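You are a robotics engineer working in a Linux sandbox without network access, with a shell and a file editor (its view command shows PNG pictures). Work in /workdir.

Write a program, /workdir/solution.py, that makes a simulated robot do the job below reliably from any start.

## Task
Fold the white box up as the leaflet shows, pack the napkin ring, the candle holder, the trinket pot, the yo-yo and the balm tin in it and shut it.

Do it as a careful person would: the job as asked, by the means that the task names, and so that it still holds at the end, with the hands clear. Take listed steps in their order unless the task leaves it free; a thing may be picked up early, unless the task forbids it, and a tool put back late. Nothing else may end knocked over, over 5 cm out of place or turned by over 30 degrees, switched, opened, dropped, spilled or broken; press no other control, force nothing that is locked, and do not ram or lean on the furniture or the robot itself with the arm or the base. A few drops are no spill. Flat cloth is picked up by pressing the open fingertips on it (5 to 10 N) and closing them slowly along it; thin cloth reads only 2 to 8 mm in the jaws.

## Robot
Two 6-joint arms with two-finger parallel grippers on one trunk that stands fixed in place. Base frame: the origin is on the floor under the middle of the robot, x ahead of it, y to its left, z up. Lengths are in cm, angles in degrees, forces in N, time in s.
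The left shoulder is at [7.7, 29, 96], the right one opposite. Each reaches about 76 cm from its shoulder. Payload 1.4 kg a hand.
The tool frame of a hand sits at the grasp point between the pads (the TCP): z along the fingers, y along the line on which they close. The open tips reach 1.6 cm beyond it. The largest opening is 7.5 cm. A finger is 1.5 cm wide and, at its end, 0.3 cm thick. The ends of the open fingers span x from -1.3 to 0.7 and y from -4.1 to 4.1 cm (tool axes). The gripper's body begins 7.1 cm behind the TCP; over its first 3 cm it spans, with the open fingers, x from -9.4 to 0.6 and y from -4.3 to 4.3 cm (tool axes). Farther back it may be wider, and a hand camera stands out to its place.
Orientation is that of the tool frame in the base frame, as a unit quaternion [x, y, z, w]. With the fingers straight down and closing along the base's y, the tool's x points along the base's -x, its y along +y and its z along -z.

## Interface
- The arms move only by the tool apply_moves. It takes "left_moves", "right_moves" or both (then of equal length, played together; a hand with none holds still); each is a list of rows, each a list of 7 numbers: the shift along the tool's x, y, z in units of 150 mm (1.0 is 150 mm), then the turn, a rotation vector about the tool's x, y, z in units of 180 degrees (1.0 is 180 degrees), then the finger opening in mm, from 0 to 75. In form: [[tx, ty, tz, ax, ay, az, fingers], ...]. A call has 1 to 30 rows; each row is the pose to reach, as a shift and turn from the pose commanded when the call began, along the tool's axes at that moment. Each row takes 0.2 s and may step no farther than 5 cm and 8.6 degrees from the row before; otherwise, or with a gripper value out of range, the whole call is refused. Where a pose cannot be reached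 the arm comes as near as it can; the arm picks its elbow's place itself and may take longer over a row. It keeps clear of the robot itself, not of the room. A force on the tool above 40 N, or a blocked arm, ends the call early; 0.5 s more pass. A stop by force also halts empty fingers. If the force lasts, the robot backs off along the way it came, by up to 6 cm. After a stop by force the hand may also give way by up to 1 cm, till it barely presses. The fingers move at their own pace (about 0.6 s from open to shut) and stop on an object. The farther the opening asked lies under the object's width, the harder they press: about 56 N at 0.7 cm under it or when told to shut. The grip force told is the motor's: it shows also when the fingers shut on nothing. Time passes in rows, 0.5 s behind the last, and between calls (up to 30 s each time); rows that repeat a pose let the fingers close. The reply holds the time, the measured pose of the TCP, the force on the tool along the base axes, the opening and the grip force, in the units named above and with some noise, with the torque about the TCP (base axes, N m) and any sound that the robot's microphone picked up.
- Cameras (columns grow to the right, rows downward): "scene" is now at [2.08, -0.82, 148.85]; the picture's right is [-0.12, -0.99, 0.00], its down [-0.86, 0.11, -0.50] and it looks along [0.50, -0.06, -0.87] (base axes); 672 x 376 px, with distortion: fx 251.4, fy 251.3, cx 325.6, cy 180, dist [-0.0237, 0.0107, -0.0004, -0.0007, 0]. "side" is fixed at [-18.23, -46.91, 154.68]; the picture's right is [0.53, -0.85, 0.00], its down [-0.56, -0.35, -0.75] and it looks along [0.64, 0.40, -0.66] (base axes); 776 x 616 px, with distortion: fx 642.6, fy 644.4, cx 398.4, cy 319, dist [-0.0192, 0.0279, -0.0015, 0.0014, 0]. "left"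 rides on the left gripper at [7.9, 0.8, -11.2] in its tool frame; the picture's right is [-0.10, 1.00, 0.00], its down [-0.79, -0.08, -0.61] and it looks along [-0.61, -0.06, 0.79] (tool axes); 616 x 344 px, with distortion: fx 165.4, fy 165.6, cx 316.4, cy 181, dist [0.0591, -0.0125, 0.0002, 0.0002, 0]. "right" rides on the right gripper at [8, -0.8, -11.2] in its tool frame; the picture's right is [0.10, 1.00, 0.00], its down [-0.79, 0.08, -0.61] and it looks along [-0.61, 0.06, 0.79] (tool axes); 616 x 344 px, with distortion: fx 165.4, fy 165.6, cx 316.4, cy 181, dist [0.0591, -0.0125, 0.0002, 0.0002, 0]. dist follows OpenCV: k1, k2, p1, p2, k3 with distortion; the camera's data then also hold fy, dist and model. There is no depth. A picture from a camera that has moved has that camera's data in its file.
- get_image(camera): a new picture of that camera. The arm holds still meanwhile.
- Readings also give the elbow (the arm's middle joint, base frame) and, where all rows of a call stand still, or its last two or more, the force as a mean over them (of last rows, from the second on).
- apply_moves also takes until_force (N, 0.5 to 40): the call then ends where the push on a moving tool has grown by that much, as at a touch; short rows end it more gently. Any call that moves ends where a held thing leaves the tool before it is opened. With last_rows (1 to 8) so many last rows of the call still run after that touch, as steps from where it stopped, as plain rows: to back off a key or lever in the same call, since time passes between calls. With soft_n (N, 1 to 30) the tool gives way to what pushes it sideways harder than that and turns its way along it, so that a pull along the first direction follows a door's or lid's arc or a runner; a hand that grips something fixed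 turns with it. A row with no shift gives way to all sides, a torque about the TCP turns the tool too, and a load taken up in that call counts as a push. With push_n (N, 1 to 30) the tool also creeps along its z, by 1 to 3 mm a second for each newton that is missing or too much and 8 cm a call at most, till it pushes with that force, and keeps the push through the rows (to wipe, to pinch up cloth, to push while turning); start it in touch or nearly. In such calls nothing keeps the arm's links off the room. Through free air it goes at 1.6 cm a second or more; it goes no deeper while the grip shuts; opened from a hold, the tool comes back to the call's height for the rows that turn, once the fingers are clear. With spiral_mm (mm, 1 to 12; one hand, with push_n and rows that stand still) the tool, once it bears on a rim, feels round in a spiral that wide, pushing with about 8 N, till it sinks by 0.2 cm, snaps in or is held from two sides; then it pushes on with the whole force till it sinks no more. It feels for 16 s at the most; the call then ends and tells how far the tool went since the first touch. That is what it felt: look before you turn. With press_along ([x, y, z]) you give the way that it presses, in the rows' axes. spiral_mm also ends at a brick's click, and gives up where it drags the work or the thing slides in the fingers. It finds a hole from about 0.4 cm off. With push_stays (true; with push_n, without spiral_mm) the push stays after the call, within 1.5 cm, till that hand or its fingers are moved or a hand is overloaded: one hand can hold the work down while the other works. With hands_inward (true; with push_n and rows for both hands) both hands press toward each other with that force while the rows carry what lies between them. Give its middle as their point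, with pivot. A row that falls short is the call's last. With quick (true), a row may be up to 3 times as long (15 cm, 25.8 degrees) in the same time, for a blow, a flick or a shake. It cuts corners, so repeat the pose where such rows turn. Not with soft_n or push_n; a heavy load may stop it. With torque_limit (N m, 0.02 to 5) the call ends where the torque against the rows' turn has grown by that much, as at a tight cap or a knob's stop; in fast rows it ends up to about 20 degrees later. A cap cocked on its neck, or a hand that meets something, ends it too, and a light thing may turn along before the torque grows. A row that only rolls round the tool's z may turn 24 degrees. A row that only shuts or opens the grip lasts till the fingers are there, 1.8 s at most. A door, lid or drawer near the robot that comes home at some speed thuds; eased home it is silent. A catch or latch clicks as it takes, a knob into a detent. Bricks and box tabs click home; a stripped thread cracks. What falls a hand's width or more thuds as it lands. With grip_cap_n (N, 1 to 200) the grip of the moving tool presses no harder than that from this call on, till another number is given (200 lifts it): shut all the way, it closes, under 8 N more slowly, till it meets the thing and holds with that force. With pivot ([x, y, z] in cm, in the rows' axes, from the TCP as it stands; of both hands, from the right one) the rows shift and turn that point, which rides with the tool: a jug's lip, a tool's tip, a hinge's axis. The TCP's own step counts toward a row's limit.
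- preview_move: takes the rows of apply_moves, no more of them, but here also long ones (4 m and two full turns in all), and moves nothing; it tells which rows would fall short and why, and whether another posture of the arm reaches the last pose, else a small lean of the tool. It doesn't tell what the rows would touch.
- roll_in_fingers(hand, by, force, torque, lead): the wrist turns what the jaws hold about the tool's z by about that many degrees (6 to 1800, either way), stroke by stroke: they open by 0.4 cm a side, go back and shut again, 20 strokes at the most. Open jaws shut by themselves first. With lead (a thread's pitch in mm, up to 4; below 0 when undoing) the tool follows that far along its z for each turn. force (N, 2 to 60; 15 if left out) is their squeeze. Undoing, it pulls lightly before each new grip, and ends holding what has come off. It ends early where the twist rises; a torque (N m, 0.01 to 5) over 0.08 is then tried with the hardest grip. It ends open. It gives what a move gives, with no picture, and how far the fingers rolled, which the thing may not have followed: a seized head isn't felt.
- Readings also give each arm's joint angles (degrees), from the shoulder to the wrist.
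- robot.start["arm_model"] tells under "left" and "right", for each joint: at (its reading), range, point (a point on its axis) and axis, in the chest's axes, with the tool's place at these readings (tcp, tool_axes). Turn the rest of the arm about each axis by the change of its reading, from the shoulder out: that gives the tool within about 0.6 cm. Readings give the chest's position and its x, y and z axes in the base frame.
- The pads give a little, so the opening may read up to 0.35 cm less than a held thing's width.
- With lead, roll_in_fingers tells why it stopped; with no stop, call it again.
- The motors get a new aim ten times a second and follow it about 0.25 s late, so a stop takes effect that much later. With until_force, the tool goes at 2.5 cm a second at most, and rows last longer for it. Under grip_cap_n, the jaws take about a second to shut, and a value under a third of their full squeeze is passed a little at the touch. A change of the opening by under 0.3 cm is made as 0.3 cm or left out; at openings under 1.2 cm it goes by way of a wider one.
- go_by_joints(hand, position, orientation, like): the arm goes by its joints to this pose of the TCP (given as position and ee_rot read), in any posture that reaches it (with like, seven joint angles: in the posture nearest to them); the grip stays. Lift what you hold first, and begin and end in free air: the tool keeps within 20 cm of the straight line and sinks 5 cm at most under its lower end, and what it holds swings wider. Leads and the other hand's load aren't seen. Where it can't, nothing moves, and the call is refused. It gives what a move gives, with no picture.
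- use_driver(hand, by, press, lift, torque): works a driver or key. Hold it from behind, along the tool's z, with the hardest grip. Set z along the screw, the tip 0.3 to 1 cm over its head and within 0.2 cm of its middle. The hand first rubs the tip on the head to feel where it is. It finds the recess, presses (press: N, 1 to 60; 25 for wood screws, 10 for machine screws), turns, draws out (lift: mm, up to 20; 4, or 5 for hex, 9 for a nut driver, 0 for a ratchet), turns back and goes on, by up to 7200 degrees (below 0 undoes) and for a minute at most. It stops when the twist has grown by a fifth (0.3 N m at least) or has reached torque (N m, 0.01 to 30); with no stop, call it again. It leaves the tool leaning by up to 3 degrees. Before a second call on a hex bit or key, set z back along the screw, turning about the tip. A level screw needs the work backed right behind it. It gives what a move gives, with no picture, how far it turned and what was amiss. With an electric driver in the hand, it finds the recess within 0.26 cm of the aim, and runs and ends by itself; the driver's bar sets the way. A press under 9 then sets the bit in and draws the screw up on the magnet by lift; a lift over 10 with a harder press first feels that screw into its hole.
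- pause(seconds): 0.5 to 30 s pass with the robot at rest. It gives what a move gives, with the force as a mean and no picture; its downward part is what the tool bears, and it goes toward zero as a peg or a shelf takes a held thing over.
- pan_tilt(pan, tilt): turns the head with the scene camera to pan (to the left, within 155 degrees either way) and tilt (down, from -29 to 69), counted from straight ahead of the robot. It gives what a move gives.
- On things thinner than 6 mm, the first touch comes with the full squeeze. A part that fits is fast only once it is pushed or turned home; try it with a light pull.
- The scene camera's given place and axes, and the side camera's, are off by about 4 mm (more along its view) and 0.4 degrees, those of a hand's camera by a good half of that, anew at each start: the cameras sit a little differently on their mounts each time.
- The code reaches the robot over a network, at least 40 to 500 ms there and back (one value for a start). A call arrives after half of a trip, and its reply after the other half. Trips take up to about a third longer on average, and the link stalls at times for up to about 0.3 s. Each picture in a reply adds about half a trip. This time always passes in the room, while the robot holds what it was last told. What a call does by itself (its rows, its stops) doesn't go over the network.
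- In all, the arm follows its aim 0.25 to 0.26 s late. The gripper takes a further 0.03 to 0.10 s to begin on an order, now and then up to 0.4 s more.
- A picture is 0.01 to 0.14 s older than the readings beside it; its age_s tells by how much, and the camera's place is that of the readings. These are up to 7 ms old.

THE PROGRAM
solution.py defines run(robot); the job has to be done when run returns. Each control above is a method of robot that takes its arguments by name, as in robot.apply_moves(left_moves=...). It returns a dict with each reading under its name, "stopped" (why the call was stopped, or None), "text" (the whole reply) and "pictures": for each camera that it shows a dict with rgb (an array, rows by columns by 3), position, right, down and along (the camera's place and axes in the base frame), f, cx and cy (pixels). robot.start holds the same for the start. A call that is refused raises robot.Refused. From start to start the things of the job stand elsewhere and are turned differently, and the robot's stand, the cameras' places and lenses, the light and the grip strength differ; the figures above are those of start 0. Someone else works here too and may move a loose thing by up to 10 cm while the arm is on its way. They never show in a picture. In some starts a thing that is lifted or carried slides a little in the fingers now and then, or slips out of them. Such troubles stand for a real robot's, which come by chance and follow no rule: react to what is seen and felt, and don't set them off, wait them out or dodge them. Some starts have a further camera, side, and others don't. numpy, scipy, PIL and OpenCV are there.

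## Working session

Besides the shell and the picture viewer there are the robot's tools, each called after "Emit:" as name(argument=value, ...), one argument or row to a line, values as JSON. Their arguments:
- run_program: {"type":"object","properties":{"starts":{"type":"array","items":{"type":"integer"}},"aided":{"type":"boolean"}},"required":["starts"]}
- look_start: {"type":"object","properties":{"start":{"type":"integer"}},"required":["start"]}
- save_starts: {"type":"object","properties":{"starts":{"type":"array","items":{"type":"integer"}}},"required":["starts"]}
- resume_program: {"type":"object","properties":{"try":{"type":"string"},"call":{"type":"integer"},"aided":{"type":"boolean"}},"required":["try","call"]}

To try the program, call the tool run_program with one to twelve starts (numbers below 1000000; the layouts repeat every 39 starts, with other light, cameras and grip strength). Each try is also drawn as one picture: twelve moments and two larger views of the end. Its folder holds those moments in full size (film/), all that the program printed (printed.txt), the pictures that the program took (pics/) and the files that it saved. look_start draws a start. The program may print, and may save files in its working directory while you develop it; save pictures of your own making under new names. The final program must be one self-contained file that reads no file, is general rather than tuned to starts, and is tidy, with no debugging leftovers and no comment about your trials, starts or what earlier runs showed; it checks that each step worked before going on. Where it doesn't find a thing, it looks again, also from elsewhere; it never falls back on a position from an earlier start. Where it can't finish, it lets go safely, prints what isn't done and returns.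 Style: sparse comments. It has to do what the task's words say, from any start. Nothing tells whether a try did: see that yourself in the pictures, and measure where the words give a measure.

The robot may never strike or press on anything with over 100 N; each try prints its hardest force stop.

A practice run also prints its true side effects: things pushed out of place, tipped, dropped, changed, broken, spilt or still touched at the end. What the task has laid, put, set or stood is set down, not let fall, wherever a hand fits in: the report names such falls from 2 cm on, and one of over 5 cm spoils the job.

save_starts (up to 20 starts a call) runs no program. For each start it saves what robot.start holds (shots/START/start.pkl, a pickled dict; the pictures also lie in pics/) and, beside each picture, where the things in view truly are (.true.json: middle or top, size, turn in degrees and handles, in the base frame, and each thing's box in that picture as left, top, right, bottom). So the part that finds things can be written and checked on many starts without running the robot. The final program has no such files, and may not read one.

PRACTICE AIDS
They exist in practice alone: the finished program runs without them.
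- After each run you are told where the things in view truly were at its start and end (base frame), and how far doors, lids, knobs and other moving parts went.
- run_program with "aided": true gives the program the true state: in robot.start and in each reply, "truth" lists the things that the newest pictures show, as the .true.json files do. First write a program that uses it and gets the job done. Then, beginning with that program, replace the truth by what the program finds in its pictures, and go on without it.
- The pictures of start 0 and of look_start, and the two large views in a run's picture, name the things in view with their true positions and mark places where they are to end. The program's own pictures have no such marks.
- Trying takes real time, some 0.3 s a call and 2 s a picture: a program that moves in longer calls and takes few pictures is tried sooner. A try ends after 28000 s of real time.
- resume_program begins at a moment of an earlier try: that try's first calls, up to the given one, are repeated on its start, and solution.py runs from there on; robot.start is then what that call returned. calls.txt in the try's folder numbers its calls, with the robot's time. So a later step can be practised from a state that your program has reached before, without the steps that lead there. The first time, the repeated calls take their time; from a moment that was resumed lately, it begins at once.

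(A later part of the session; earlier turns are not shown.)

```bash
cd /workdir; cat src/70_fold.py src/74_pack.py
```

```text
# ---------------------------------------------------------------- folding

# name: a point on the crease, the panel's length, how far out a finger pushes it, its stiffness
HINGES = {'side L': ((-7.65, 0), 5.12, 4.1, .5), 'side R': ((7.65, 0), 5.12, 4.1, .5), 'inner': ((0, -13.69), 5.06, 4.1, .5),
          'wing L': ((-7.2, 20.5), 4.3, 3.2, .42), 'wing R': ((7.2, 20.5), 4.3, 3.2, .42), 'flap': ((0, 27.8), 4.25, 3.2, .42)}
EAR_AZIMUTHS = {'back ear L': (-71, -82), 'back ear R': (-75, -88), 'front ear L': (90, 90), 'front ear R': (72, 86)}


def crease_moment(stiffness, angle):
    return stiffness * (.43 * angle + 5.7)


def ears_of(name):
    return [child for child in PANELS if PANELS[child][0] == name]


class Folder(Hands):
    """The folds. Card keeps a little over half of the angle it was bent to, so each is bent far over."""

    def outward(self, name):
        return self.box.B @ np.cross(Z, PANELS[name][2])

    def pry(self, name):
        """Pinch a flat panel between its edge and a fingertip planted behind its crease, and roll it up."""
        arm, box, (at, length, *_) = self.left, self.box, HINGES[name]
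        DEV.step('pry ' + name, name, *ears_of(name))  #D

        def pose(angle, width, up=0.):
            out = self.outward(name)
            A = rot(np.cross(out, Z), angle)
            return box.at(*at, CARD + up) - out * .15 + A @ out * width / 2, A @ box.B @ lean(-90 if at[0] else 0)

        def plant(width):
            arm.contact = TIP - Y * np.sign(at[0] or at[1]) * width / 2

        wide = length + 1.05
        self.hover(arm, *pose(-3.5, wide), grip=10 * wide, height=7.5)
        for _ in range(6):
            self.check_box('left', loose={name: (-4, 70)})
            if box.a[name] > 16:
                return
            arm.move(pose(-3.5, wide, 1), grip=10 * wide, step=2, hold=2, cap=12)
            arm.true_up()
            arm.move(pose(-3.5, wide), step=.4)
            plant(wide)
            arm.press(26)
            arm.move(pose(-3.5, length + .15), grip=0, hold=8)
            DEV.say('shut', name, arms=[arm])  #D
            width = arm.width
            plant(width)
            for angle in (15, 30, 44):
                arm.move(pose(angle, width), turn=2.5, hold=1)
                DEV.say(angle, name, arms=[arm])  #D
                if arm.width < length - 1.2:
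                    break
            arm.move(grip=75, force=NOTHING, hold=3)
            arm.trim, arm.contact = np.zeros(6), TIP
            arm.move(pose(angle * .7, 7.5, 2.5), pose(-3.5, 7.5, 7.2), hold=1)
        raise Failed(f'the {name} does not come up')

    def sweep(self, name, peak):
        """Push a raised panel over to peak with shut fingertips, while the other hand holds the box."""
        arm, box, (at, length, _, stiffness) = self.left, self.box, HINGES[name]
        DEV.step('sweep ' + name, name, *ears_of(name))  #D

        def tip(angle):
            c, s = cos_sin(angle)
            if angle <= 90:
                return crease + out * (length * c + .45) + Z * (length * (s - 1) + r)
            v = r - .3 * min(1, (angle - 90) / 20)
            return crease + out * (v * c + .45 * s) + Z * (v * s - .45 * c)

        def hand(angle):
            if name == 'flap':
                return box.B @ roll(-18, 20)
            return rot(np.cross(Z, out), np.interp(angle, [25, 40, 70], [3, 10, 18])) @ box.B @ lean(-90, 31)

        def reached():
            p = arm.pose()[0] - crease - .02 * arm.force
            x, z = p @ out, p[2]
            by_edge = np.arccos(np.clip((x - .45) / length, -1, 1))
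            return np.degrees(max(by_edge, (np.arctan2(z, x) + 1) % (2 * np.pi) - 1 + np.arcsin(.45 / max(1, np.hypot(x, z)))))

        def push(angle):
            c, s = cos_sin(angle)
            lever = np.interp(angle, [75, 95], [length * (s + .15 * c), r])
            size = extra + max(np.interp(angle - start, [0, 25], [4, 8]), 2.5 + crease_moment(stiffness, angle) / lever)
            return size * (-out if angle < 90 else Z * c - out * s)

        def aim():
            return (self.outward(name), box.at(at[0], at[1] + 2 * ('wing' in name), CARD / 2), box.a[name],
                    max(HINGES[name][2], length * (1 - cos_sin(box.a[name])[1]) + .4))

        out, crease, start, r = aim()
        self.hover(arm, tip(start) + out * 1.4, hand(start), grip=0)
        self.check_box('left', loose={name: (4, 110), **{ear: (-60, 10) for ear in ears_of(name) if box.a[ear]}})
        out, crease, start, r = aim()
        arm.move((tip(start) + out * 1.4 + Z * .8, hand(start)), step=2, hold=2, cap=200)
        arm.true_up()
        arm.to(tip(start) + out * 1.4, step=.6, hold=1)
        up, extra, angle, now = np.clip(arm.aim[0][2] - arm.pose()[0][2], -.5, .5) * .7, 0, start, start
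        arm.to(tip(start) + Z * up, step=.5, force=-out * 2)
        for _ in range(30):
            angle = min(max(angle + 13, now + 5), max(angle + 4, now + 25), peak)
            arm.move((tip(angle) + Z * up, hand(angle)), step=.35, turn=3, force=push(angle), hold=1)
            now = reached()
            DEV.say(f'{angle:.0f} est {now:.0f} f {np.linalg.norm(arm.force):.1f}', name, arms=[arm])  #D
            if now > peak - 3 or np.linalg.norm(arm.force) > 28:
                break
            if angle < 105:
                up = np.clip(up - .5 * (arm.pose()[0] - tip(angle))[2], -.8, .8)
            if angle - now > 12 or angle == peak:
                extra += 1.5 if angle < 140 else 4
            if now - angle > 8:
                extra = max(-3, extra - 1.5)
        rest = min(95, peak * .55)
        arm.move(*((tip(a), hand(a)) for a in np.arange(angle - 8, rest, -8)), (tip(rest) + out * .6 + Z * 4, hand(rest)), force=NOTHING)
        box.a.update({name: .57 * (now - 10), **{ear: -40 for ear in ears_of(name)}})
        self.hover(arm, crease + out * 3 + box.B @ Y * 8 * (name != 'flap'), hand(25), grip=75, height=11)
        self.look('left', loose={name: (0, 110), **{ear: (-60, 10) for ear in ears_of(name)}})

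    def fold_ear(self, arm, name, gap):
        """One finger swings an ear in past the side wall, then the jaws squeeze the two together."""
        box, sx, sy = self.box, 1 if name.endswith('R') else -1, 1 if name.startswith('back') else -1
        DEV.step('ear ' + name, name, PANELS[name][0])  #D

        def hand(angle):
            return box.B @ lean(np.interp(angle, [60, 150], EAR_AZIMUTHS[name]), 44)

        def pose(angle, aside=0., up=0.):
            c, s = cos_sin(angle)
            x, y = 7.65 - 4.4 * s + c * np.interp(angle, [90, 120], [1, .2]) + aside, 7.57 + 4.4 * c + .7 * s
            width, R = np.clip(9.6 - x, 0, 7.5), hand(angle)
            z = np.interp(angle, [30, 115, 140], [1.35, 3.3, 3.5]) + up
            return box.at(sx * x, sy * y, z) + R[:, 1] * np.sign(R[0, 1]) * sx * width / 2, R, width * 10

        def pinch(width, outer=8.1, z=3.3):
            return box.at(sx * (outer - width / 2), sy * 3.77, z), hand(160), width * 10

        self.hover(arm, box.at(sx * 9, sy * 11, 1), hand(0), grip=0)
        self.check_box(arm.hand, loose={name: (-60, 110)})
        angle = box.a[name] - 22
        arm.move(pose(angle, 1.3, 5.5), pose(angle, 1.3), pose(angle), step=2, hold=1, cap=200)
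        for end in (40, 100, 140):
            if end > angle:
                c, s = cos_sin(end)
                arm.move(*map(pose, np.linspace(angle, end, int((end - angle) / 8) + 2)[1:]),
                         force=-box.B @ [sx * c, sy * s, 0] * (1 + end / 70), hold=1)
                angle = end
                DEV.say(end, name, PANELS[name][0], arms=[arm])  #D
        arm.move(*map(pinch, (4, 3.3, 2.7, 2.1, gap)), force=NOTHING, hold=3)
        DEV.say('pinch', name, PANELS[name][0], arms=[arm])  #D
        arm.move(*(pinch(*v) for v in ((2.5, 7.8), (3.5, 7.6), (4.5, 7.5), (5.5, 7.5, 3.8), (6, 7.5, 4.5), (6, 7.5, 5.5), (6, 7.5, 7.5))))
        box.a[name] = 88
        self.hover(arm, box.at(sx * 4, sy * 8, 1), hand(0), grip=75, height=11)
        self.look(arm.hand, loose={name: (-60, 110)})

    def roll_front(self):
        """Scoop up the front wall and roll its inner half down over the ears; the jaws end up pinching both."""
        arm, box, x = self.right, self.box, -2.3
        DEV.step('front', 'front', 'rim', 'inner', 'front ear L', 'front ear R')  #D

        def pose(front, over, r, swing, width):
            R = box.B @ roll(swing, 40)
            p = box.on('inner', x, -13.69 - r, -.2, front=front, rim=over / 2, inner=over / 2)
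            return p - R[:, 1] * (width / 2 + .25 * np.clip((110 - over) / 40, 0, 1)), R, width * 10

        stages = np.array([(0, 20, 4.2, 30, 0), (20, 35, 3.8, 30, 0), (50, 45, 3.4, 32, 2), (80, 50, 3.2, 35, 5),
                           (90, 85, 3.4, 35, 6.2), (90, 110, 3.6, 25, 5.2), (90, 135, 3.6, 12, 3.7)])
        self.hover(arm, *box.pose(x, -20.5, 0, roll(30, 40)), grip=0)
        self.check_box('right')
        arm.move(box.pose(x, -20.5, 1.6, roll(30, 40)), step=2, hold=2, cap=200)
        arm.true_up()
        arm.move(box.pose(x, -20.5, .9, roll(30, 40)), box.pose(x, -18.2, .9, roll(30, 40)), step=.7)
        for a, b in zip(stages, stages[1:]):
            arm.move(*(pose(*v) for v in np.linspace(a, b, 6)[1:]), hold=2, cap=12)
            DEV.say(b, 'front', 'rim', 'inner', arms=[arm])  #D
        arm.move((*box.pose(x, -6.6, 2.8, roll(5, 40)), 37), (*box.pose(x, -7.1, 2.7, roll(2, 40)), 0),
                 box.pose(x, -7.6, 2.6, roll(0, 40)), step=.2, hold=6)
        DEV.say('shut', 'front', 'rim', 'inner', arms=[arm])  #D
        box.a.update(front=90, rim=69, inner=111)

    def seat_tabs(self):
        """Press on the front wall's top while the jaws ease and squeeze it, till the tabs click home."""
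        left, right, box, x = self.left, self.right, self.box, -2.3
        DEV.step('seat', 'front', 'rim', 'inner', 'front ear L', 'front ear R')  #D
        self.heard = ''
        right.to(box.at(x, -7.4, 2.5), grip=14, hold=5, cap=200)
        self.rise(left, 8)
        left.move((box.at(7, 5, 9), left.aim[1]), box.pose(7, 4, 9, lean(-90, 4)), box.pose(5.6, -7.35, 7.2, lean(-90, 4)), hold=2)
        left.true_up()
        left.to(box.at(5.6, -7.35, 5.6), step=.3)
        left.press(26, hold=4)
        DEV.say('press', 'front', 'rim', 'inner')  #D
        for k in range(6):
            if self.heard.count('click') >= 2:
                break
            left.press(3, hold=2)
            right.to(box.at(x, -7.6, 2.2), grip=8.5, hold=6)
            DEV.say('close', 'front', 'rim', 'inner')  #D
            left.press(30, hold=4)
            DEV.say('press', 'front', 'rim', 'inner')  #D
            right.move(grip=12.5, hold=6)
            DEV.say('ease', 'front', 'rim', 'inner')  #D
        left.move(force=NOTHING, hold=1)
        left.move(box.pose(5.6, -7.35, 7.5, lean(-90, 4)), box.pose(7, 4, 11, lean(-90, 4)))
        right.move(grip=35, hold=4)
        DEV.say('open', 'front', 'rim', 'inner')  #D
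        self.rise(right, 12)
        box.a.update(front=90, rim=81, inner=98)
        if 'click' not in self.heard:
            raise Failed('the tabs did not click')


# ---------------------------------------------------------------- packing

# the corner of the box that each thing goes to, and the tilt at which the tapered fingers clear the walls there
CORNERS = {'balm tin': (1, 1), 'yo-yo': (-1, 1), 'candle holder': (1, -1), 'napkin ring': (-1, -1), 'trinket pot': (0, 0)}
TILTS = {name: 27 + 6 * sy for name, (_, sy) in CORNERS.items()}


def bearing(arm, p):
    return np.degrees(np.arctan2(p[1] - 30 * SIDE[arm.hand], p[0] - 6))


class Packer(Folder):
    def locate(self, names):
        """Find things from the head, and from the right hand where that fails."""
        self.park(*self.arms)
        outlooks = [None, ((34, -12, 20), lean(20, 0)), ((40, 2, 20), lean(30, 20)), ((50, -14, 18), lean(15, 30))]
        for outlook in outlooks:
            if names and outlook:
                self.right.swing(np.add(outlook[0], Z * TABLE), outlook[1], grip=75, hold=2)
            if names:
                view = self.view('right' if outlook else 'scene')
                names = [name for name in names if not self.see(view, name, self.room.feet)]
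        if names:
            raise Failed('I cannot find the ' + ' and the '.join(names))

    def see(self, view, name, feet):
        inside = (abs(self.box.local(feet)[:, :2]) < 7).all(1)
        foot, score = spot(view, name, feet + Z * CARD * inside[:, None])
        DEV.thing(name, foot, score, view.told[0])  #D
        if score > .42:
            self.things[name] = foot
        return score > .42

    def grip_pose(self, name, foot, azimuth, tilt):
        return foot + Z * (THINGS[name][1] - 1), lean(azimuth, tilt)

    def best_grip(self, name, foot, arms, tilts, turns=range(-135, 136, 15)):
        """The easiest way for the open fingers to stand around a thing at foot: arm, azimuth and tilt."""
        others, width = [n for n in self.things if n != name], min(7.5, 2 * THINGS[name][0] + 1.5)
        ways = [(abs(tilt - 25) / 12 + abs(turn) / 60 + 2 * (arm is self.left), arm, bearing(arm, foot) + turn, tilt)
                for arm in arms for tilt in tilts for turn in turns]
        best = .15, None
        for _, arm, azimuth, tilt in sorted(ways, key=lambda way: way[0]):
            p, R = self.grip_pose(name, foot, azimuth, tilt)
            gap = self.clearance(arm, p, R, width, others)
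            if gap > best[0] and self.clearance(arm, *self.above(arm, p, R, 9), 7.5) > .3:
                best = gap, (arm, azimuth, tilt)
                if gap > .7:
                    break
        return best[1]

    def holds(self, arm, name):
        return abs(arm.width - 2 * THINGS[name][0] + .1) < .5

    def pick(self, name, arm, azimuth, tilt):
        DEV.step(f'pick {name} {arm.hand} {azimuth:.0f} {tilt}')  #D
        radius, height = THINGS[name][:2]
        was, width = self.things[name], min(75, 20 * radius + 15)
        self.hover(arm, *self.grip_pose(name, was, azimuth, tilt), grip=75)
        if not self.see(self.view(arm.hand), name, was + cuboid(np.arange(-13, 13, .4), np.arange(-13, 13, .4), [0.])):
            self.locate([name])
            raise Moved(f'the {name} is not where it was')
        if np.linalg.norm(self.things[name] - was) > 1.8:
            raise Moved(f'the {name} has moved')
        p, R = self.grip_pose(name, self.things[name], azimuth, tilt)
        arm.move((p + Z * 2.3, R), grip=width, step=2, hold=2, cap=15)
        arm.true_up()
        arm.to(p, step=.8, hold=1)
        arm.move(grip=0, hold=7)
        DEV.say('gripped', arms=[arm])  #D
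        if not self.holds(arm, name):
            arm.move(grip=width, hold=3)
            raise Moved(f'the {name} is not in the fingers')
        self.carried = arm, p, R

    def carry(self, arm, name, foot, azimuth, tilt, height):
        """Bring the held thing over foot at that height, set it down and open the jaws a little."""
        p, R = self.grip_pose(name, foot, azimuth, tilt)
        start, held = self.above(arm, *arm.aim, p[2] - TABLE + 3.2)
        over, share = self.above(arm, p, R, p[2] - TABLE + height), max(0, 1 - 16 / np.linalg.norm(p - start))
        short, half = start + (p - start) * [share, share, 0], held @ turned(turn_of(held.T @ R) * share)
        for way in ([(start, held), (short, half)], [(np.r_[short[:2], over[0][2]], half), over], [(p + Z * 1.1, R)]):
            arm.move(*way, step=2, turn=5, hold=2)
            DEV.say('carry', arms=[arm])  #D
            if not self.holds(arm, name):
                self.carried = None
                arm.move(grip=75, hold=3)
                self.locate([name])
                raise Moved(f'the {name} has slipped out')
            arm.true_up()
        arm.to(p, step=.4, hold=2)
        DEV.thing(name, foot, 0, 'down')  #D
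        arm.move(grip=20 * THINGS[name][0] + 5, hold=4)
        self.things[name], self.carried = foot, None

    def shift(self, name, fits):
        """Move a thing to the nearest bare place that fits and where the right hand can take it again."""
        way = self.best_grip(name, self.things[name], self.arms, (22, 10, 0, 32, 40, 47, -15, -30))
        if way is None:
            raise Failed(f'I cannot reach the {name}')
        arm, _, tilt = way
        feet = self.room.feet[(self.room.inland[self.room.cell(self.room.feet)] > 4) & (self.room.feet[:, 0] > 28)][::3]
        apart = np.min([np.linalg.norm(feet - p, axis=1) for n, p in self.things.items() if n != name], 0)
        cost = np.linalg.norm(feet - self.things[name], axis=1) + 5 * np.maximum(0, 9 - apart)
        good = (apart > 6) & fits(feet) & (np.linalg.norm(feet[:, :2] - [6, -30], axis=1) < 54)
        for foot in feet[good][np.argsort(cost[good])][:120:3]:
            down = self.best_grip(name, foot, [arm], [tilt], range(-90, 91, 30))
            if down and self.best_grip(name, foot, [self.right], [TILTS[name]], range(-90, 91, 30)):
                break
        else:
            raise Failed(f'there is no room for the {name}')
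        self.park(*(other for other in self.arms if other is not arm))
        self.pick(name, *way)
        DEV.step(f'shift {name} to {foot[:2]}')  #D
        self.carry(arm, name, foot, down[1], tilt, 7 if self.box.a['side L'] > 10 else 3.2)
        arm.move(grip=min(75, 20 * THINGS[name][0] + 15), hold=1)
        self.rise(arm)

    def pack(self, name):
        """The fingers don't fit into a corner, so a thing is set down short of it and pushed there."""
        arm, box, (sx, sy), radius = self.right, self.box, CORNERS[name], THINGS[name][0]
        way = self.best_grip(name, self.things[name], [arm], [TILTS[name]])
        if way is None:
            self.shift(name, lambda feet: box.distance(feet) > 8)
            raise Moved(f'the {name} needed another grip')
        self.pick(name, *way)
        DEV.step('pack ' + name)  #D
        y = {-1: radius - 6.3, 0: .6, 1: 7 - radius}[sy]
        self.carry(arm, name, box.at((4.8 - radius) * sx, y, CARD), box.yaw + 90, TILTS[name], 6.4)
        if sx:
            half, R = radius + .25, box.B @ rot(Y, -19 * sx) @ lean(90, TILTS[name])
            p = box.at(sx * (6.4 - 2 * radius), y, 1.2) - R[:, 1] * sx * half
            arm.move((p, R), step=.3, turn=3, hold=2)
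            self.things[name] = box.at(sx * (6.35 - radius), y, CARD)
            DEV.thing(name, self.things[name], 0, 'pushed')  #D
            arm.move((p - box.B @ X * .25 * sx + Z * .3, R), self.above(arm, p - box.B @ X * sx * 2, R, 7), step=1)
        self.hover(arm, *box.pose(0, 0, 0, lean(90, 29)), grip=75, height=11)
        self.look('right')
        if not self.see(self.view('right'), name, box.c + cuboid(np.arange(-6, 6.1, .3), np.arange(-6, 6.1, .3), [0.])):
            self.locate([name])
            raise Moved(f'the {name} is not in the box')
        self.packed.append(name)
```

```bash
cd /workdir; cat src/77_close.py src/80_main.py src/99_dev.py
```

```text
# ---------------------------------------------------------------- shutting

class Closer(Packer):
    def behind_lid(self, back, lid, r=4.8):
        return self.box.on('lid', 0, 13.02 + r, -.2, back=back, lid=lid)

    def lift_lid(self):
        """Lift back wall and lid by the flap, so that a finger fits under them."""
        arm, box = self.left, self.box
        DEV.step('lift', 'flap', 'lid', 'back')  #D

        def pinch(share, out=2.4):
            back, lid, flap = 42 * share, 28 * share, box.a['flap'] - 8 * share
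            return box.on('flap', 0, 27.8 + out, back=back, lid=lid, flap=flap), box.B @ roll(back + lid + flap - 90, 25)

        self.hover(arm, *pinch(0, 8), grip=25)
        self.check_box('left', loose={'flap': (20, 100)})
        arm.move(pinch(0, 8), pinch(0, 5.5), hold=2, cap=10)
        arm.true_up()
        arm.move(pinch(0), step=.8)
        arm.move(grip=0, hold=6)
        DEV.say('pinched', 'flap', arms=[arm])  #D
        if not .1 < arm.width < 1:
            raise Failed('the flap is not in the fingers')
        arm.move(*map(pinch, np.linspace(.1, 1, 10)), step=1.2, turn=4, hold=2)
        DEV.say('lifted', 'back', 'lid', 'flap', arms=[arm])  #D
        arm.move(*map(pinch, np.linspace(.9, .5, 5)), step=1.5, turn=5)
        arm.move(grip=30, hold=3)
        arm.move(pinch(.47, 7))
        box.a.update(back=16, lid=2)

    def raise_lid(self):
        """Stand the back wall up once, so that it stays half way, and remain behind the lid."""
        arm, box = self.left, self.box
        DEV.step('raise', 'flap', 'lid', 'back', 'wing L', 'wing R')  #D
        arm.trim = np.zeros(6)
        arm.move(box.pose(0, 35, 12, roll(-30)), box.pose(0, 33, 3, roll(-55)), grip=0, cap=200)
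        arm.move(box.pose(0, 25, 2, roll(-57)), box.pose(0, 23, 6, roll(-64)), box.pose(0, 21, 9, roll(-68)), step=1.2)
        arm.move(box.pose(0, 15, 12, roll(-68)), box.pose(0, 11, 10.5, roll(-65)), step=1.2, hold=1, force=box.B @ [0, -3, 0])
        arm.move((self.behind_lid(66, 29, 4.5), box.B @ roll(-62)), (self.behind_lid(80, 32, 4.5), box.B @ roll(-60)),
                 step=.6, hold=2, force=box.B @ [0, -5, -1])
        DEV.say('up', 'back', 'lid')  #D
        arm.move((self.behind_lid(50, 18, 4.5), box.B @ roll(-65)), step=1, hold=1, force=NOTHING)
        box.a.update(back=57, lid=3)

    def straddle(self, slope):
        """One fingertip on the back wall and one on the lid, which rises by slope."""
        top, low = self.behind_lid(90, 90 - slope), self.box.at(0, 8.1, 4.2)
        _, y, z = (top - low) @ self.box.B
        return (top + low) / 2, self.box.B @ roll(np.degrees(np.arctan2(-z, -y))), 10 * math.hypot(y, z)

    def bring_lid_over(self):
        """The right fingers keep the box from sliding while the left ones tip the lid over it."""
        left, right, box = self.left, self.right, self.box
        DEV.step('over', 'flap', 'lid', 'back', 'front', 'wing L', 'wing R')  #D

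        def pose(back, lid, swing, width):
            R = box.B @ roll(-swing)
            return self.behind_lid(back, lid) + R[:, 1] * width / 2, R, width * 10

        self.rise(right)
        right.move(box.pose(0, -13, 10, roll(40)), box.pose(0, -10.5, 4.2, roll(55)), step=2, hold=2)
        right.true_up()
        right.to(box.at(0, -8.3, 4.2), step=.6, hold=1)
        left.move(*(pose(50, 14, 65, width) for width in (1.5, 3, 4.5, 6)), step=.5, hold=1)
        for stage, down in (((85, 25, 60, 6.6), 1), ((90, 42, 56, 6.6), 2), ((90, 55, 47, 6), 3)):
            self.play({left: left.plan(pose(*stage), step=.6, turn=3, hold=2, force=box.B @ [0, -3, -down]),
                       right: right.plan(hold=2, force=box.B @ [0, 3, 0])})
            DEV.say(stage, 'back', 'lid')  #D
        left.move(self.straddle(31), step=.5, turn=3, hold=2, force=box.B @ [0, -4, -3])
        box.a.update(back=90, lid=61)
        self.play({left: left.plan(hold=2, force=box.B @ [0, -1, -3]),
                   right: right.plan(box.pose(0, -13, 6, roll(55)), box.pose(0, -14, 14, roll(55)), hold=2, force=NOTHING)})
        self.look('scene', 'right', loose={'lid': (20, 86), 'flap': (30, 90)})

    def tuck(self):
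        """The right jaws bend the flap under and take the lid down, the left ones push back and finish."""
        left, right, box = self.left, self.right, self.box
        DEV.step('tuck', 'flap', 'lid', 'back', 'front', 'wing L', 'wing R')  #D
        slope, rest, R = 90 - box.a['lid'], box.a['flap'], box.B @ roll(55)

        def at_flap(slope, flap, off=.15):
            return box.on('flap', 0, 30.3, -off, back=90, lid=90 - slope, flap=flap) + R[:, 1] * 1.5, R

        def push(slope, flap, left_slope):
            size = min(.5 * (flap - rest), crease_moment(.5, flap)) / 2.5
            c, s = cos_sin(slope)
            self.play({left: left.plan(self.straddle(left_slope), step=.3, turn=2, hold=3, force=box.B @ [0, -size * c, -3]),
                       right: right.plan(at_flap(slope, flap), step=.3, hold=3, force=box.B @ [0, c, -.7 * s] * size)})
            DEV.say(f'e{slope:.0f} f{flap:.0f}', 'back', 'lid', 'flap')  #D

        if not 20 < slope < 42:
            raise Failed('the lid does not come over')
        right.move(at_flap(slope, rest, 1.2), grip=30, hold=2)
        right.true_up()
        right.contact = TIP - Y * 1.5
        for flap in (rest, 75, 95, 112):
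            push(slope, max(flap, rest), 31)
        for slope, flap in ((22, 110), (17, 107), (14, 104), (12, 102)):
            push(slope, flap, slope + 3)
        self.play({left: left.plan(hold=4, force=box.B @ [0, -2, -6]),
                   right: right.plan((at_flap(12, 90, 1.5)[0] + Z * .3, R), step=.3, hold=2, force=NOTHING)})
        DEV.say('let go', 'back', 'lid', 'flap')  #D
        right.move(box.pose(0, -11, 11, roll(45)), grip=0)
        left.move(self.straddle(3), step=.3, turn=2, hold=3, force=box.B @ [0, -2, -7])
        DEV.say('down', 'back', 'lid', 'flap')  #D
        box.a.update(lid=88, flap=90)

    def press_shut(self):
        left, right, box = self.left, self.right, self.box
        DEV.step('press', 'flap', 'lid', 'back', 'front', 'rim', 'inner', 'wing L', 'wing R')  #D
        right.contact = TIP
        right.move(box.pose(0, -5.3, 10, roll(30)), hold=2)
        right.true_up()
        right.to(box.at(0, -5.3, 5.3), step=.5, hold=3)
        DEV.say('pressed', 'back', 'lid', 'flap')  #D
        left.move(force=NOTHING, hold=1)
        left.move((left.aim[0] + box.B @ [0, 2, 3], left.aim[1]), box.pose(0, 18, 14, roll(-20)))
        right.to(box.at(0, -5.3, 9), step=.5)
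        box.a.update(back=89, lid=91, flap=89)




# ---------------------------------------------------------------- the job

NEAR, FAR = -1, 1
SHUTTING_Y = -1.5
# panel: the side of the box that the hands need room on, where the left hand waits, where the right one holds
SWEEPS = {'side L': (NEAR, (-11, 8, 0, lean(-85, 30)), (4, -2, 78, 40)), 'side R': (FAR, (11, 10, 0, lean(-90, 30)), (-3, -2, 80, 38)),
          'wing L': (NEAR, (-11, 28, 0, lean(-85, 30)), (3, 17, 72, 29)), 'wing R': (FAR, (11, 30, 0, lean(-90, 30)), (-4, 16.5, 84, 31)),
          'flap': (NEAR, (0, 36, 0, lean(-45, 25)), (-4, 16.5, 84, 31))}


class Job(Closer):
    def __init__(self, robot):
        super().__init__(robot)
        self.room, self.things, self.packed, self.carried, self.loose, self.folding_y = None, {}, [], None, {}, 18.

    def survey(self):
        DEV.step('survey')  #D
        self.park(*self.arms)
        for pan, tilt in ((10, 60), (25, 55), (-5, 55)):
            self.call('pan_tilt', pan=pan, tilt=tilt)
            view = self.view('scene')
            if self.find_box(view, places(42, 15, 21, 33, 1.5), np.arange(-180, 180, 6)):
                break
        else:
            raise Failed('I cannot find the box')
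        self.note_place(view)
        self.room = Room(view, self.box)
        self.learn_arm(self.left, 2)
        self.learn_arm(self.right, 2)
        self.room = Room(self.view('scene'), self.box)
        self.folding_y = np.clip(self.room.right + 43, 18, 21)

    def span(self, y, side):
        """The range of x in which the box leaves the hands room between the robot and the leaflet."""
        leaflet = self.room.far[abs(self.room.ys - y) < 9].min()
        high = min(41, leaflet - (16.5 if side == FAR else 14))
        return min(37.4 if side == FAR else 38.2, high - 1.6), high

    def station(self, y, side, work_y=0):
        low, high = self.span(y + work_y, side)
        for _ in range(3):
            if low < self.box.c[0] < high and abs(self.box.c[1] - y) < 1.5 and abs(self.box.yaw) < 4:
                return
            self.drag((low + high) / 2, y, 2.5 if len(self.packed) == len(THINGS) else CARD)
        raise Failed('the box does not slide into place')

    def clear_things(self):
        y = self.folding_y
        way = self.route(np.mean(self.span(y, NEAR)), y)[-1]

        def fits(feet):
            return (feet[:, 1] < y - 24.5 - 3 * (feet[:, 0] < 27)) & (np.min([box.distance(feet) for box in way], 0) > 4.2)

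        self.locate(list(THINGS))
        for name in sorted(THINGS, key=lambda name: self.things[name][1]):
            foot = self.things[name]
            if not fits(foot[None] - Y * .7)[0] or not self.best_grip(name, foot, [self.right], [TILTS[name]]):
                self.shift(name, fits)

    def lay_out(self):
        self.clear_things()
        self.station(self.folding_y, NEAR)
        self.park(*self.arms)
        self.look('scene')
        self.note_place(self.view('scene'))
        self.learn_arm(self.right, 4)
        self.learn_arm(self.left, 6)

    def station_for(self, name):
        side = FAR if name.endswith('R') else NEAR
        if name == 'flap' or 'wing' in name:
            self.station(SHUTTING_Y, side, 22)
        else:
            self.station(self.folding_y, side)

    def crease(self, name):
        if self.box.a[name] < 16:
            self.station_for(name)
            self.park(self.right)
            self.pry(name)

    def fold(self, name, peak, least):
        self.crease(name)
        for more in (0, 5, 9):
            if self.box.a[name] < least:
                self.station_for(name)
                self.hover(self.left, *self.box.pose(*SWEEPS[name][1]))
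                self.steady(self.right, *SWEEPS[name][2])
                self.sweep(name, peak + more)
        if self.box.a[name] < least - 5:
            raise Failed(f'the {name} springs back')

    def turn_in(self, name):
        for gap in (1.6, 1.3, 1.2):
            if self.box.a[name] < 77:
                self.station_for(name)
                if 'back' in name:
                    self.hover(self.left, *self.box.pose(0, 12, 0, lean(-75, 44)))
                    self.steady(self.right, 0, -5.5, 85, 35)
                else:
                    self.hover(self.right, *self.box.pose(0, -16, 0, lean(90, 44)))
                    self.steady(self.left, 0, 3.7, -88, 31)
                self.fold_ear(self.left if 'back' in name else self.right, name, gap)
        if self.box.a[name] < 70:
            raise Failed(f'the {name} springs back')

    def lock_front(self):
        self.station(self.folding_y, NEAR)
        self.hover(self.right, *self.box.pose(0, -16, 0, lean(90, 44)))
        self.steady(self.left, 0, 3.7, -88, 31)
        self.roll_front()
        self.seat_tabs()

    def put_in(self, name):
        self.station(self.folding_y - 10, NEAR)
        self.park(self.left)
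        if not self.packed:
            self.locate(list(THINGS))
        self.pack(name)

    def shut(self):
        box = self.box
        self.station(SHUTTING_Y, NEAR, 22)
        self.hover(self.left, *box.pose(0, 36, 0, roll(-37, 25)))
        self.steady(self.right, 0, .6, 88, 42, force=18, z=2.5)
        self.lift_lid()
        self.raise_lid()
        self.bring_lid_over()
        self.tuck()
        self.press_shut()
        self.park(*self.arms)
        self.look('scene', loose={'lid': (30, 100)})

    def let_go(self):
        if self.carried:
            (arm, p, R), self.carried = self.carried, None
            self.rise(arm, 8)
            arm.swing(*self.above(arm, p, R, 8))
            arm.to(p, step=1, hold=2)
        self.withdraw()

    def attempt(self, step, *arguments):
        """Do a step; where it goes wrong, let go, look at the box anew and begin it again."""
        self.loose = {}
        for count in range(5):
            try:
                if count:
                    self.let_go()
                if count and self.room:
                    self.look('scene', loose={name: (low, 110) for name, (low, _) in self.loose.items()})
                return step(*arguments)
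            except Failed as why:
                log('  FAILED', repr(why))  #D
                DEV.failed()  #D
                reason = why
        raise reason

    def run(self):
        steps = [('find the box', self.survey), ('lay the blank out', self.lay_out)]
        steps += [(f'crease the {name}', self.crease, name) for name in ('inner', 'side R', 'side L')]
        steps += [(f'fold up the {name}', self.fold, name, 158, 86) for name in ('side L', 'side R')]
        steps += [(f'turn in the {name}', self.turn_in, name) for name in EAR_AZIMUTHS]
        steps += [('lock the front wall', self.lock_front)]
        steps += [(f'pack the {name}', self.put_in, name) for name in THINGS]
        steps += [(f'crease the {name}', self.crease, name) for name in ('flap', 'wing R', 'wing L')]
        steps += [(f'fold in the {name}', self.fold, name, 174, 88) for name in ('wing L', 'wing R')]
        steps += [('fold in the flap', self.fold, 'flap', 100, 42), ('shut the lid', self.shut)]
        for k, (_, step, *arguments) in enumerate(steps):
            try:
                self.attempt(step, *arguments)
            except Failed as why:
                print(f'Stopped because {why}. Not done: ' + '; '.join(text for text, *_ in steps[k:]))
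                with contextlib.suppress(Failed):
                    self.let_go()
                return
        print('The box is folded, packed and shut.')


def run(robot):
    Job(robot).run()
import pickle, builtins, time, traceback
np.set_printoptions(precision=2,suppress=True,linewidth=200)
LOG=open('log.txt','w'); DRYRUN='DRY' in globals()
def log(*a): builtins.print(*a,file=LOG,flush=True)
TRUE={'front':'front wall','rim':'wall top','inner':'inner wall','back':'back wall','lid':'lid','flap':'lid flap','side L':'left side','side R':'right side','front ear L':'left front ear','front ear R':'right front ear','back ear L':'left back ear','back ear R':'right back ear','wing L':'left lid wing','wing R':'right lid wing'}
class Dev:
    def __init__(s): s.T={}; s.shots=[]; s.tag=''; s.touch=(); s.n=0; s.rig=None; s.fresh=set()
    def note(s,r):
        for t in r.get('truth') or []: s.T[t['name'].replace('white box ','')]=t; s.fresh.add(t['name'].replace('white box ',''))
    def keep(s,pic,view,parts): s.shots.append(dict(n=s.n,tag=s.tag,p=view.p,R=view.R,slack=view.slack,told=view.told,box=(s.rig.box.c.copy(),s.rig.box.yaw,dict(s.rig.box.a)),arms=[(a.hand,a.read(),a.error.copy(),a.width) for a in s.rig.arms],T=dict(s.T)))
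    def step(s,tag,*touch): s.tag=tag; s.touch=touch; log('==',tag,f"#{s.n} t={s.rig.last['time_s']:.0f} real={time.time()-s.t0:.0f}")
    def failed(s):
        s.fails=getattr(s,'fails',0)+1
        if s.fails>globals().get('MAXFAIL',6): raise RuntimeError('too many failures')
    def now(s,n): return s.T.get(TRUE[n],{}).get('now',float('nan'))
    def looked(s,cams,share,count,moved,names):
        b=s.rig.box; t=s.T.get('white box')
        log('  ',f'#{s.n} look',*[c[0] for c in cams],f'{share:.2f}/{count} moved {moved:.2f}',b.c[:2],f'{b.yaw:.1f}',*(['err',b.c[:2]-t['centre'][:2],f"{b.yaw-t['yaw']:.1f}"] if t else []),*[f'| {n} {b.a[n]:.0f} ({s.now(n)})' for n in names])
    def thing(s,name,foot,score,tag):
        b=s.rig.box; t=s.T.get(name); w=s.T.get('white box')
        log('  ',f'#{s.n}',tag,name,foot,f'{score:.2f}',*(['err',foot[:2]-t['centre'][:2],'in box',(np.array(t['centre'])-w['centre'])@rot(Z,w['yaw']),'tilt',t['tilt']] if t and w else []))
    def say(s,tag,*names,arms=None):
        r=s.rig; log('    ',tag,*[f'{n} {s.now(n)}' for n in names],*[f"| {a.hand[0]} {r.box.local(a.pose()[0])} e{(a.pose()[0]-a.aim[0])@r.box.B} F{r.last[a.hand+'_wrist_force']} w{a.width} {r.last[a.hand+'_finger_force']}" for a in (arms or r.arms)],r.last.get('heard') or '')
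DEV=Dev(); DEV.t0=time.time()
_init=Rig.__init__
def _init2(s,robot): DEV.rig=s; _init(s,robot)
Rig.__init__=_init2
class Tape:
    def __init__(s,robot):
        s.r=robot; s.Refused=robot.Refused; s.tape=[]; s.old=[]
        if RESUME: s.old=pickle.load(open(f'/workdir/runs/{RESUME[0]}/tape.pkl','rb'))[:RESUME[1]+1]
        s.start=s.old[0][2] if s.old else robot.start; s.tape.append(('start',{},s.start)); DEV.note(s.start)
    def __getattr__(s,name):
        def call(**kw):
            n=len(s.tape)
            if n<len(s.old):
                assert s.old[n][0]==name,(n,name,s.old[n][0]); r=s.old[n][2]
                for k,v in kw.items():
                    if k.endswith('moves') and (np.shape(v)!=np.shape(s.old[n][1].get(k)) or abs(np.array(v)-s.old[n][1][k]).max()>.004): log('REPLAY DIFFERS',n)
            else: r=getattr(s.r,name)(**kw)
            s.tape.append((name,kw,r)); DEV.n=n; DEV.note(r); return r
        return call
_run=run
def run(robot):
    t=Tape(robot)
    try: _run(t)
    except Exception: log(traceback.format_exc()); print('CRASH')
    log('END real',round(time.time()-DEV.t0),'cpu',round(time.process_time()))
    if not DRYRUN: pickle.dump(t.tape,open('tape.pkl','wb')); pickle.dump(DEV.shots,open('shots.pkl','wb'))
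```

```bash
cd /workdir; cat dry3.py; echo ------; cat rep.py; echo ------; cat sec.sh last.sh; echo -----; cat vs.py; ls runs | tail -8; ls runs/054* | head -30
```

```text
# dry run of the whole job with vision stubbed; prints clearances per step
import sys,pickle,os,copy,numpy as np
from scipy.spatial import cKDTree
from dry2 import Fake,load,tr
Ls=pickle.load(open('/workdir/layouts.pkl','rb'))
SELF=[(0,.8,.3,5),(1,8.2,7.1,2.9),(2,1.5,.5,3),(3,-3.5,-5.8,6.7),(3,8.8,-12,1),(0,-23.8,1.6,9.3),(0,-5.5,-.7,4),(1,5.8,6.7,3.1),(2,-4.5,-2.4,3.6)]
SR=np.array([v[3] for v in SELF]); SK=np.array([v[0]==3 for v in SELF])
def one(s,only=None,quiet=False):
    G=load(); g=type('g',(),G); f=Fake(s); l=Ls[s]; Rig=G['Rig']; DEV=G['DEV']; rot=G['rot']; X,Y,Z=np.eye(3); TH=G['THINGS']
    def find(self,*a): self.box.c[:2]=l['box'][:2]; self.box.yaw=l['box'][2]; return True
    def room(self,view,box):
        self.xs,self.ys=np.arange(10,90,.5),np.arange(-55,60,.5); grid=np.stack(np.meshgrid(self.xs,self.ys,[74.],indexing='ij'),-1)[:,:,0]
        x,y,a=l['leaf']; over=np.maximum(0,abs(self.ys-y)-20.6); self.far=np.minimum(90,x-(self.ys-y)*np.tan(np.radians(a))+over*5)
        top=(grid[...,0]>max(21,min(l['front'],l['box'][0]-11)))&(grid[...,1]>max(-41,l['right']))&(grid[...,0]<self.far); self.right=l['right']
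        self.inland=G['distance_transform_edt'](top)/2; self.feet=grid[top&(grid[...,1]<40)]
    def look(self,*c,loose=None):
        for n in loose or {}:
            if DEV.tag.startswith('pry') and self.box.a[n]<10 and f.pried==DEV.tag: self.box.a[n]=22
            if DEV.tag.startswith('sweep') and n in DEV.tag and self.box.a[n]>40: self.box.a[n]=54 if n=='flap' else 91
            f.pried=DEV.tag
        return 0
    def see(self,view,name,feet): self.things.setdefault(name,np.r_[l['items'][name],74.]); return True
    OFF=eval(os.environ.get('OFF','None')); _drag=G['Hands'].drag
    def drag(self,*a):
        _drag(self,*a)
        if OFF: self.box.c=self.box.c+[OFF[0],OFF[1],0]; self.box.yaw=OFF[2]
    G['Hands'].drag=drag
    f.pried=0; Rig.find_box=find; Rig.sight=lambda *a:1; Rig.look=look; Rig.view=lambda *a:0; G['Room'].__init__=room; G['Packer'].see=see; G['Packer'].holds=lambda *a:True
    def spheres(h,q):
        p,R,J,_=G['chain'](h,q); sg=G['SIDE'][h]; A=rot(Z,-sg*q[0])@rot(Y,q[1]+q[2]-90); W=A@rot(Y,q[3]); V=W@rot(Z,sg*(q[4]-90))
        F=[(A,J[3]),(W,J[3]),(V,J[4]),(R,p)]; return np.array([F[k][1]+F[k][0]@[x,0,z] for k,x,z,r in SELF])
    OUT={}
    def hook(r,kw):
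        j=DEV.rig; tag=DEV.tag
        for h in G['SIDE']:
            if h+'_moves' in kw and kw[h+'_moves'][-1][6]==0 and tag.startswith(('pry','lift')): r[h+'_width']=5.2 if tag[0]=='p' else .3
        if tag=='seat': r['heard']='click, click' if j.right.grip==12.5 else ''
        if j.room is None or only is None or not tag.startswith(only): return
        o=OUT.setdefault(tag,{}); n=len(next(iter(DEV.chunk.values())))
        def note(k,d,w=''):
            if d<o.get(k,(99,))[0]: o[k]=(round(float(d),1),w)
        for i in range(n-1,-1,-2):
            P={};S={}
            for a in j.arms:
                q,w=(DEV.chunk[a.hand][i][7:],DEV.chunk[a.hand][i][6]/10) if a.hand in DEV.chunk else (a.q,a.grip/10)
                parts=a.parts(q,w); P[a.hand]=np.concatenate(parts[:6]); S[a.hand]=spheres(a.hand,q); H=P[a.hand]
                if a.hand not in DEV.chunk: continue
                m=np.minimum(q-G['LIMITS'][:,0],G['LIMITS'][:,1]-q); note('lim',m.min()/4,a.hand[0]+str(m.argmin()+1))
                note('leaf',j.room.to_leaflet(np.concatenate(parts[:6]+parts[8:])),a.hand[0])
                note('plat',np.linalg.norm(np.maximum(0,np.c_[H[:,0]-17.3,abs(H[:,1])-45.5,abs(H[:,2]-86.5)-3]),axis=1).min(),a.hand[0])
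                note('table',np.concatenate(parts[2:6])[:,2].min()-74,a.hand[0])
                b=copy.deepcopy(j.box); fr=b.frames()
                for nm,walls in zip(G['PANELS'],G['PANEL_WALLS']):
                    if nm not in DEV.touch and any(abs(b.a[x])>3 for x in G['lineage'](nm)):
                        Q=(H-fr[nm][1])@fr[nm][0]; note('box',np.hypot(np.maximum(0,(Q[:,:2]@walls[:,:2].T+walls[:,2]).max(1)),Q[:,2]).min()-.15,a.hand[0]+' '+nm)
                for nm,p in j.things.items():
                    if nm not in tag and abs(j.box.local(p)[:2]).max()>7.5 and p[2]<74.1 or tag.startswith('pack') and nm not in tag:
                        d=H-p; note('thing',np.maximum(np.hypot(d[:,0],d[:,1])-TH[nm][0],d[:,2]-TH[nm][1]).min(),a.hand[0]+' '+nm)
            note('hands',cKDTree(P['left']).query(P['right'],distance_upper_bound=9)[0].min())
            note('self',(np.linalg.norm(S['left'][:,None]-S['right'][None],axis=2)-SR[:,None]-SR[None]+50*(SK[:,None]&SK[None])).min())
    f.hook=hook; G['print']=lambda *a:'Stopped' in a[0] and print(s,DEV.tag,a[0][:90]); G['run'](f); t=open('log.txt').read()
    for k,o in OUT.items():
        o=' '.join(f'{a} {d}({w})' for a,(d,w) in o.items() if d<LIMIT)
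        if o: print(f'  {k:22}',o)
    print(s,'dry ok, t=',round(f.now['time_s']),'shifts',t.count('== shift'),'drags',t.count('== drag'),*[l for l in t.splitlines() if 'FAILED' in l][:2]) if 'Traceback' not in t else print(s,DEV.tag,[x.split(' in ')[-1] for x in t[t.index('Traceback'):].splitlines() if 'File' in x][3:],t.splitlines()[-3])
LIMIT=float(os.environ.get('LIMIT',1.5))
if __name__=='__main__':
    only=os.environ.get('ONLY'); only=None if only is None else tuple(only.split(','))
    for s in map(int,sys.argv[1:]): one(s,only)
------
# replay a tape offline with the present code: rep.py run [lastcall]
import sys,os,subprocess
run=sys.argv[1]; n=int(sys.argv[2]) if len(sys.argv)>2 else 10**6
src=''.join(open('/workdir/src/'+f).read() for f in sorted(os.listdir('/workdir/src')) if f[0]<'9' and f.endswith('.py'))+f"RESUME=('{run}',{n})\nDRY=1\n"+open('/workdir/src/99_dev.py').read()
os.makedirs('/tmp/rep',exist_ok=True); os.chdir('/tmp/rep')
class Dummy:
    class Refused(Exception): pass
    def __getattr__(s,n): raise SystemExit
G={}; exec(compile(src,'sol','exec'),G)
try: G['run'](Dummy())
except SystemExit: pass
------
#!/bin/bash
# sec.sh run from [to]  print a section of a log
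awk -v a="$2" -v b="${3:-ZZZZ}" '$0~a{p=1} p&&$0~b&&!($0~a){exit} p' runs/$1/log.txt | grep -v '^  File\|^    [a-zA-Z~^]\|     scan' | cut -c1-${W:-200}
#!/bin/bash
d=$(ls -d runs/* | sort -V | tail -1); echo $d; cat $d/log.txt
-----
# dev: load src modules, rebuild views from a run
import glob,pickle,sys
for f in sorted(glob.glob('/workdir/src/[0-7]*.py')): exec(compile(open(f).read(),f,'exec'))
import tr
from mont import *
np.set_printoptions(precision=2,suppress=True,linewidth=170)
def log(*a): print(*a)
def shots(run):
    tape=pickle.load(open(f'/workdir/runs/{run}/tape.pkl','rb')); S=pickle.load(open(f'/workdir/runs/{run}/shots.pkl','rb')); out=[]
    for s in S:
        cam=s['told'][0]; pic=tape[s['n']][2]['pictures'][cam]
        parts=[PLATFORM]+[part for h,q,e,w in s['arms'] for k,part in enumerate(arm_parts(h,q+e[:6],e[6:9],w)) if h!=cam or k<4]
        v=View(pic,s['p'],s['R'],s['slack'][::3],parts); v.s=s; v.cam=cam; v.told=s['told']; b=Box(); b.c,b.yaw,b.a=s['box']; v.box=b; out.append(v)
    return out
def masked(v):
    im=v.rgb.copy(); im[v.hidden>0]=im[v.hidden>0]*.6+[0,0,70]; return im.clip(0,255).astype(np.uint8)
def draw(v,box,k=2,crop=None):
    im=cv2.resize(masked(v),None,fx=k,fy=k,interpolation=cv2.INTER_CUBIC)
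    _,P,uv,n=edges_in_view(v,box.frames()); off,h=nearest_steps(v,uv,n,2)
    for p,o,g in zip(uv,off,h): cv2.circle(im,tuple(np.rint((p+.5)*k-.5).astype(int)),1,(0,255,0) if abs(o)<1.2 and g>.07 else (255,0,0),-1)
    if crop:
        c=v.project(box.at(0,6))[0]*k; x,y=int(np.clip(c[0]-crop[0]/2,0,max(0,im.shape[1]-crop[0]))),int(np.clip(c[1]-crop[1]/2,0,max(0,im.shape[0]-crop[1]))); im=im[y:y+crop[1],x:x+crop[0]]
    return im
def startview(s,cam='scene'):
    S=tr.start(s); pic=S['pictures'].get(cam)
    if pic is None: return None
    q={h:ik(h,np.array(S[h+'_position']),Rot.from_quat(S[h+'_ee_rot']).as_matrix()) for h in SIDE}
    u,_,w=np.linalg.svd(np.array([pic[k] for k in ('right','down','along')]).T)
    return View(pic,np.array(pic['position']),u@w,(.3,.3),[PLATFORM]+[p for h in q for k,p in enumerate(arm_parts(h,q[h],0,7.5)) if h!=cam or k<4])
IT={'napkin ring':(2.3,2.0),'candle holder':(2.7,2.1),'trinket pot':(2.2,2.2),'yo-yo':(2.5,2.2),'balm tin':(2.4,1.9)}
053_start0
053_start12
053_start28
053_start5
054_start0
054_start12
054_start28
054_start5
runs/054_start0:
calls.txt
film
film.png
log.txt
pics
printed.txt
shots.pkl
solution.py
tape.pkl

runs/054_start12:
calls.txt
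film
film.png
log.txt
pics
printed.txt
shots.pkl
solution.py
tape.pkl

runs/054_start28:
calls.txt
film
film.png
log.txt
pics
printed.txt
shots.pkl
```

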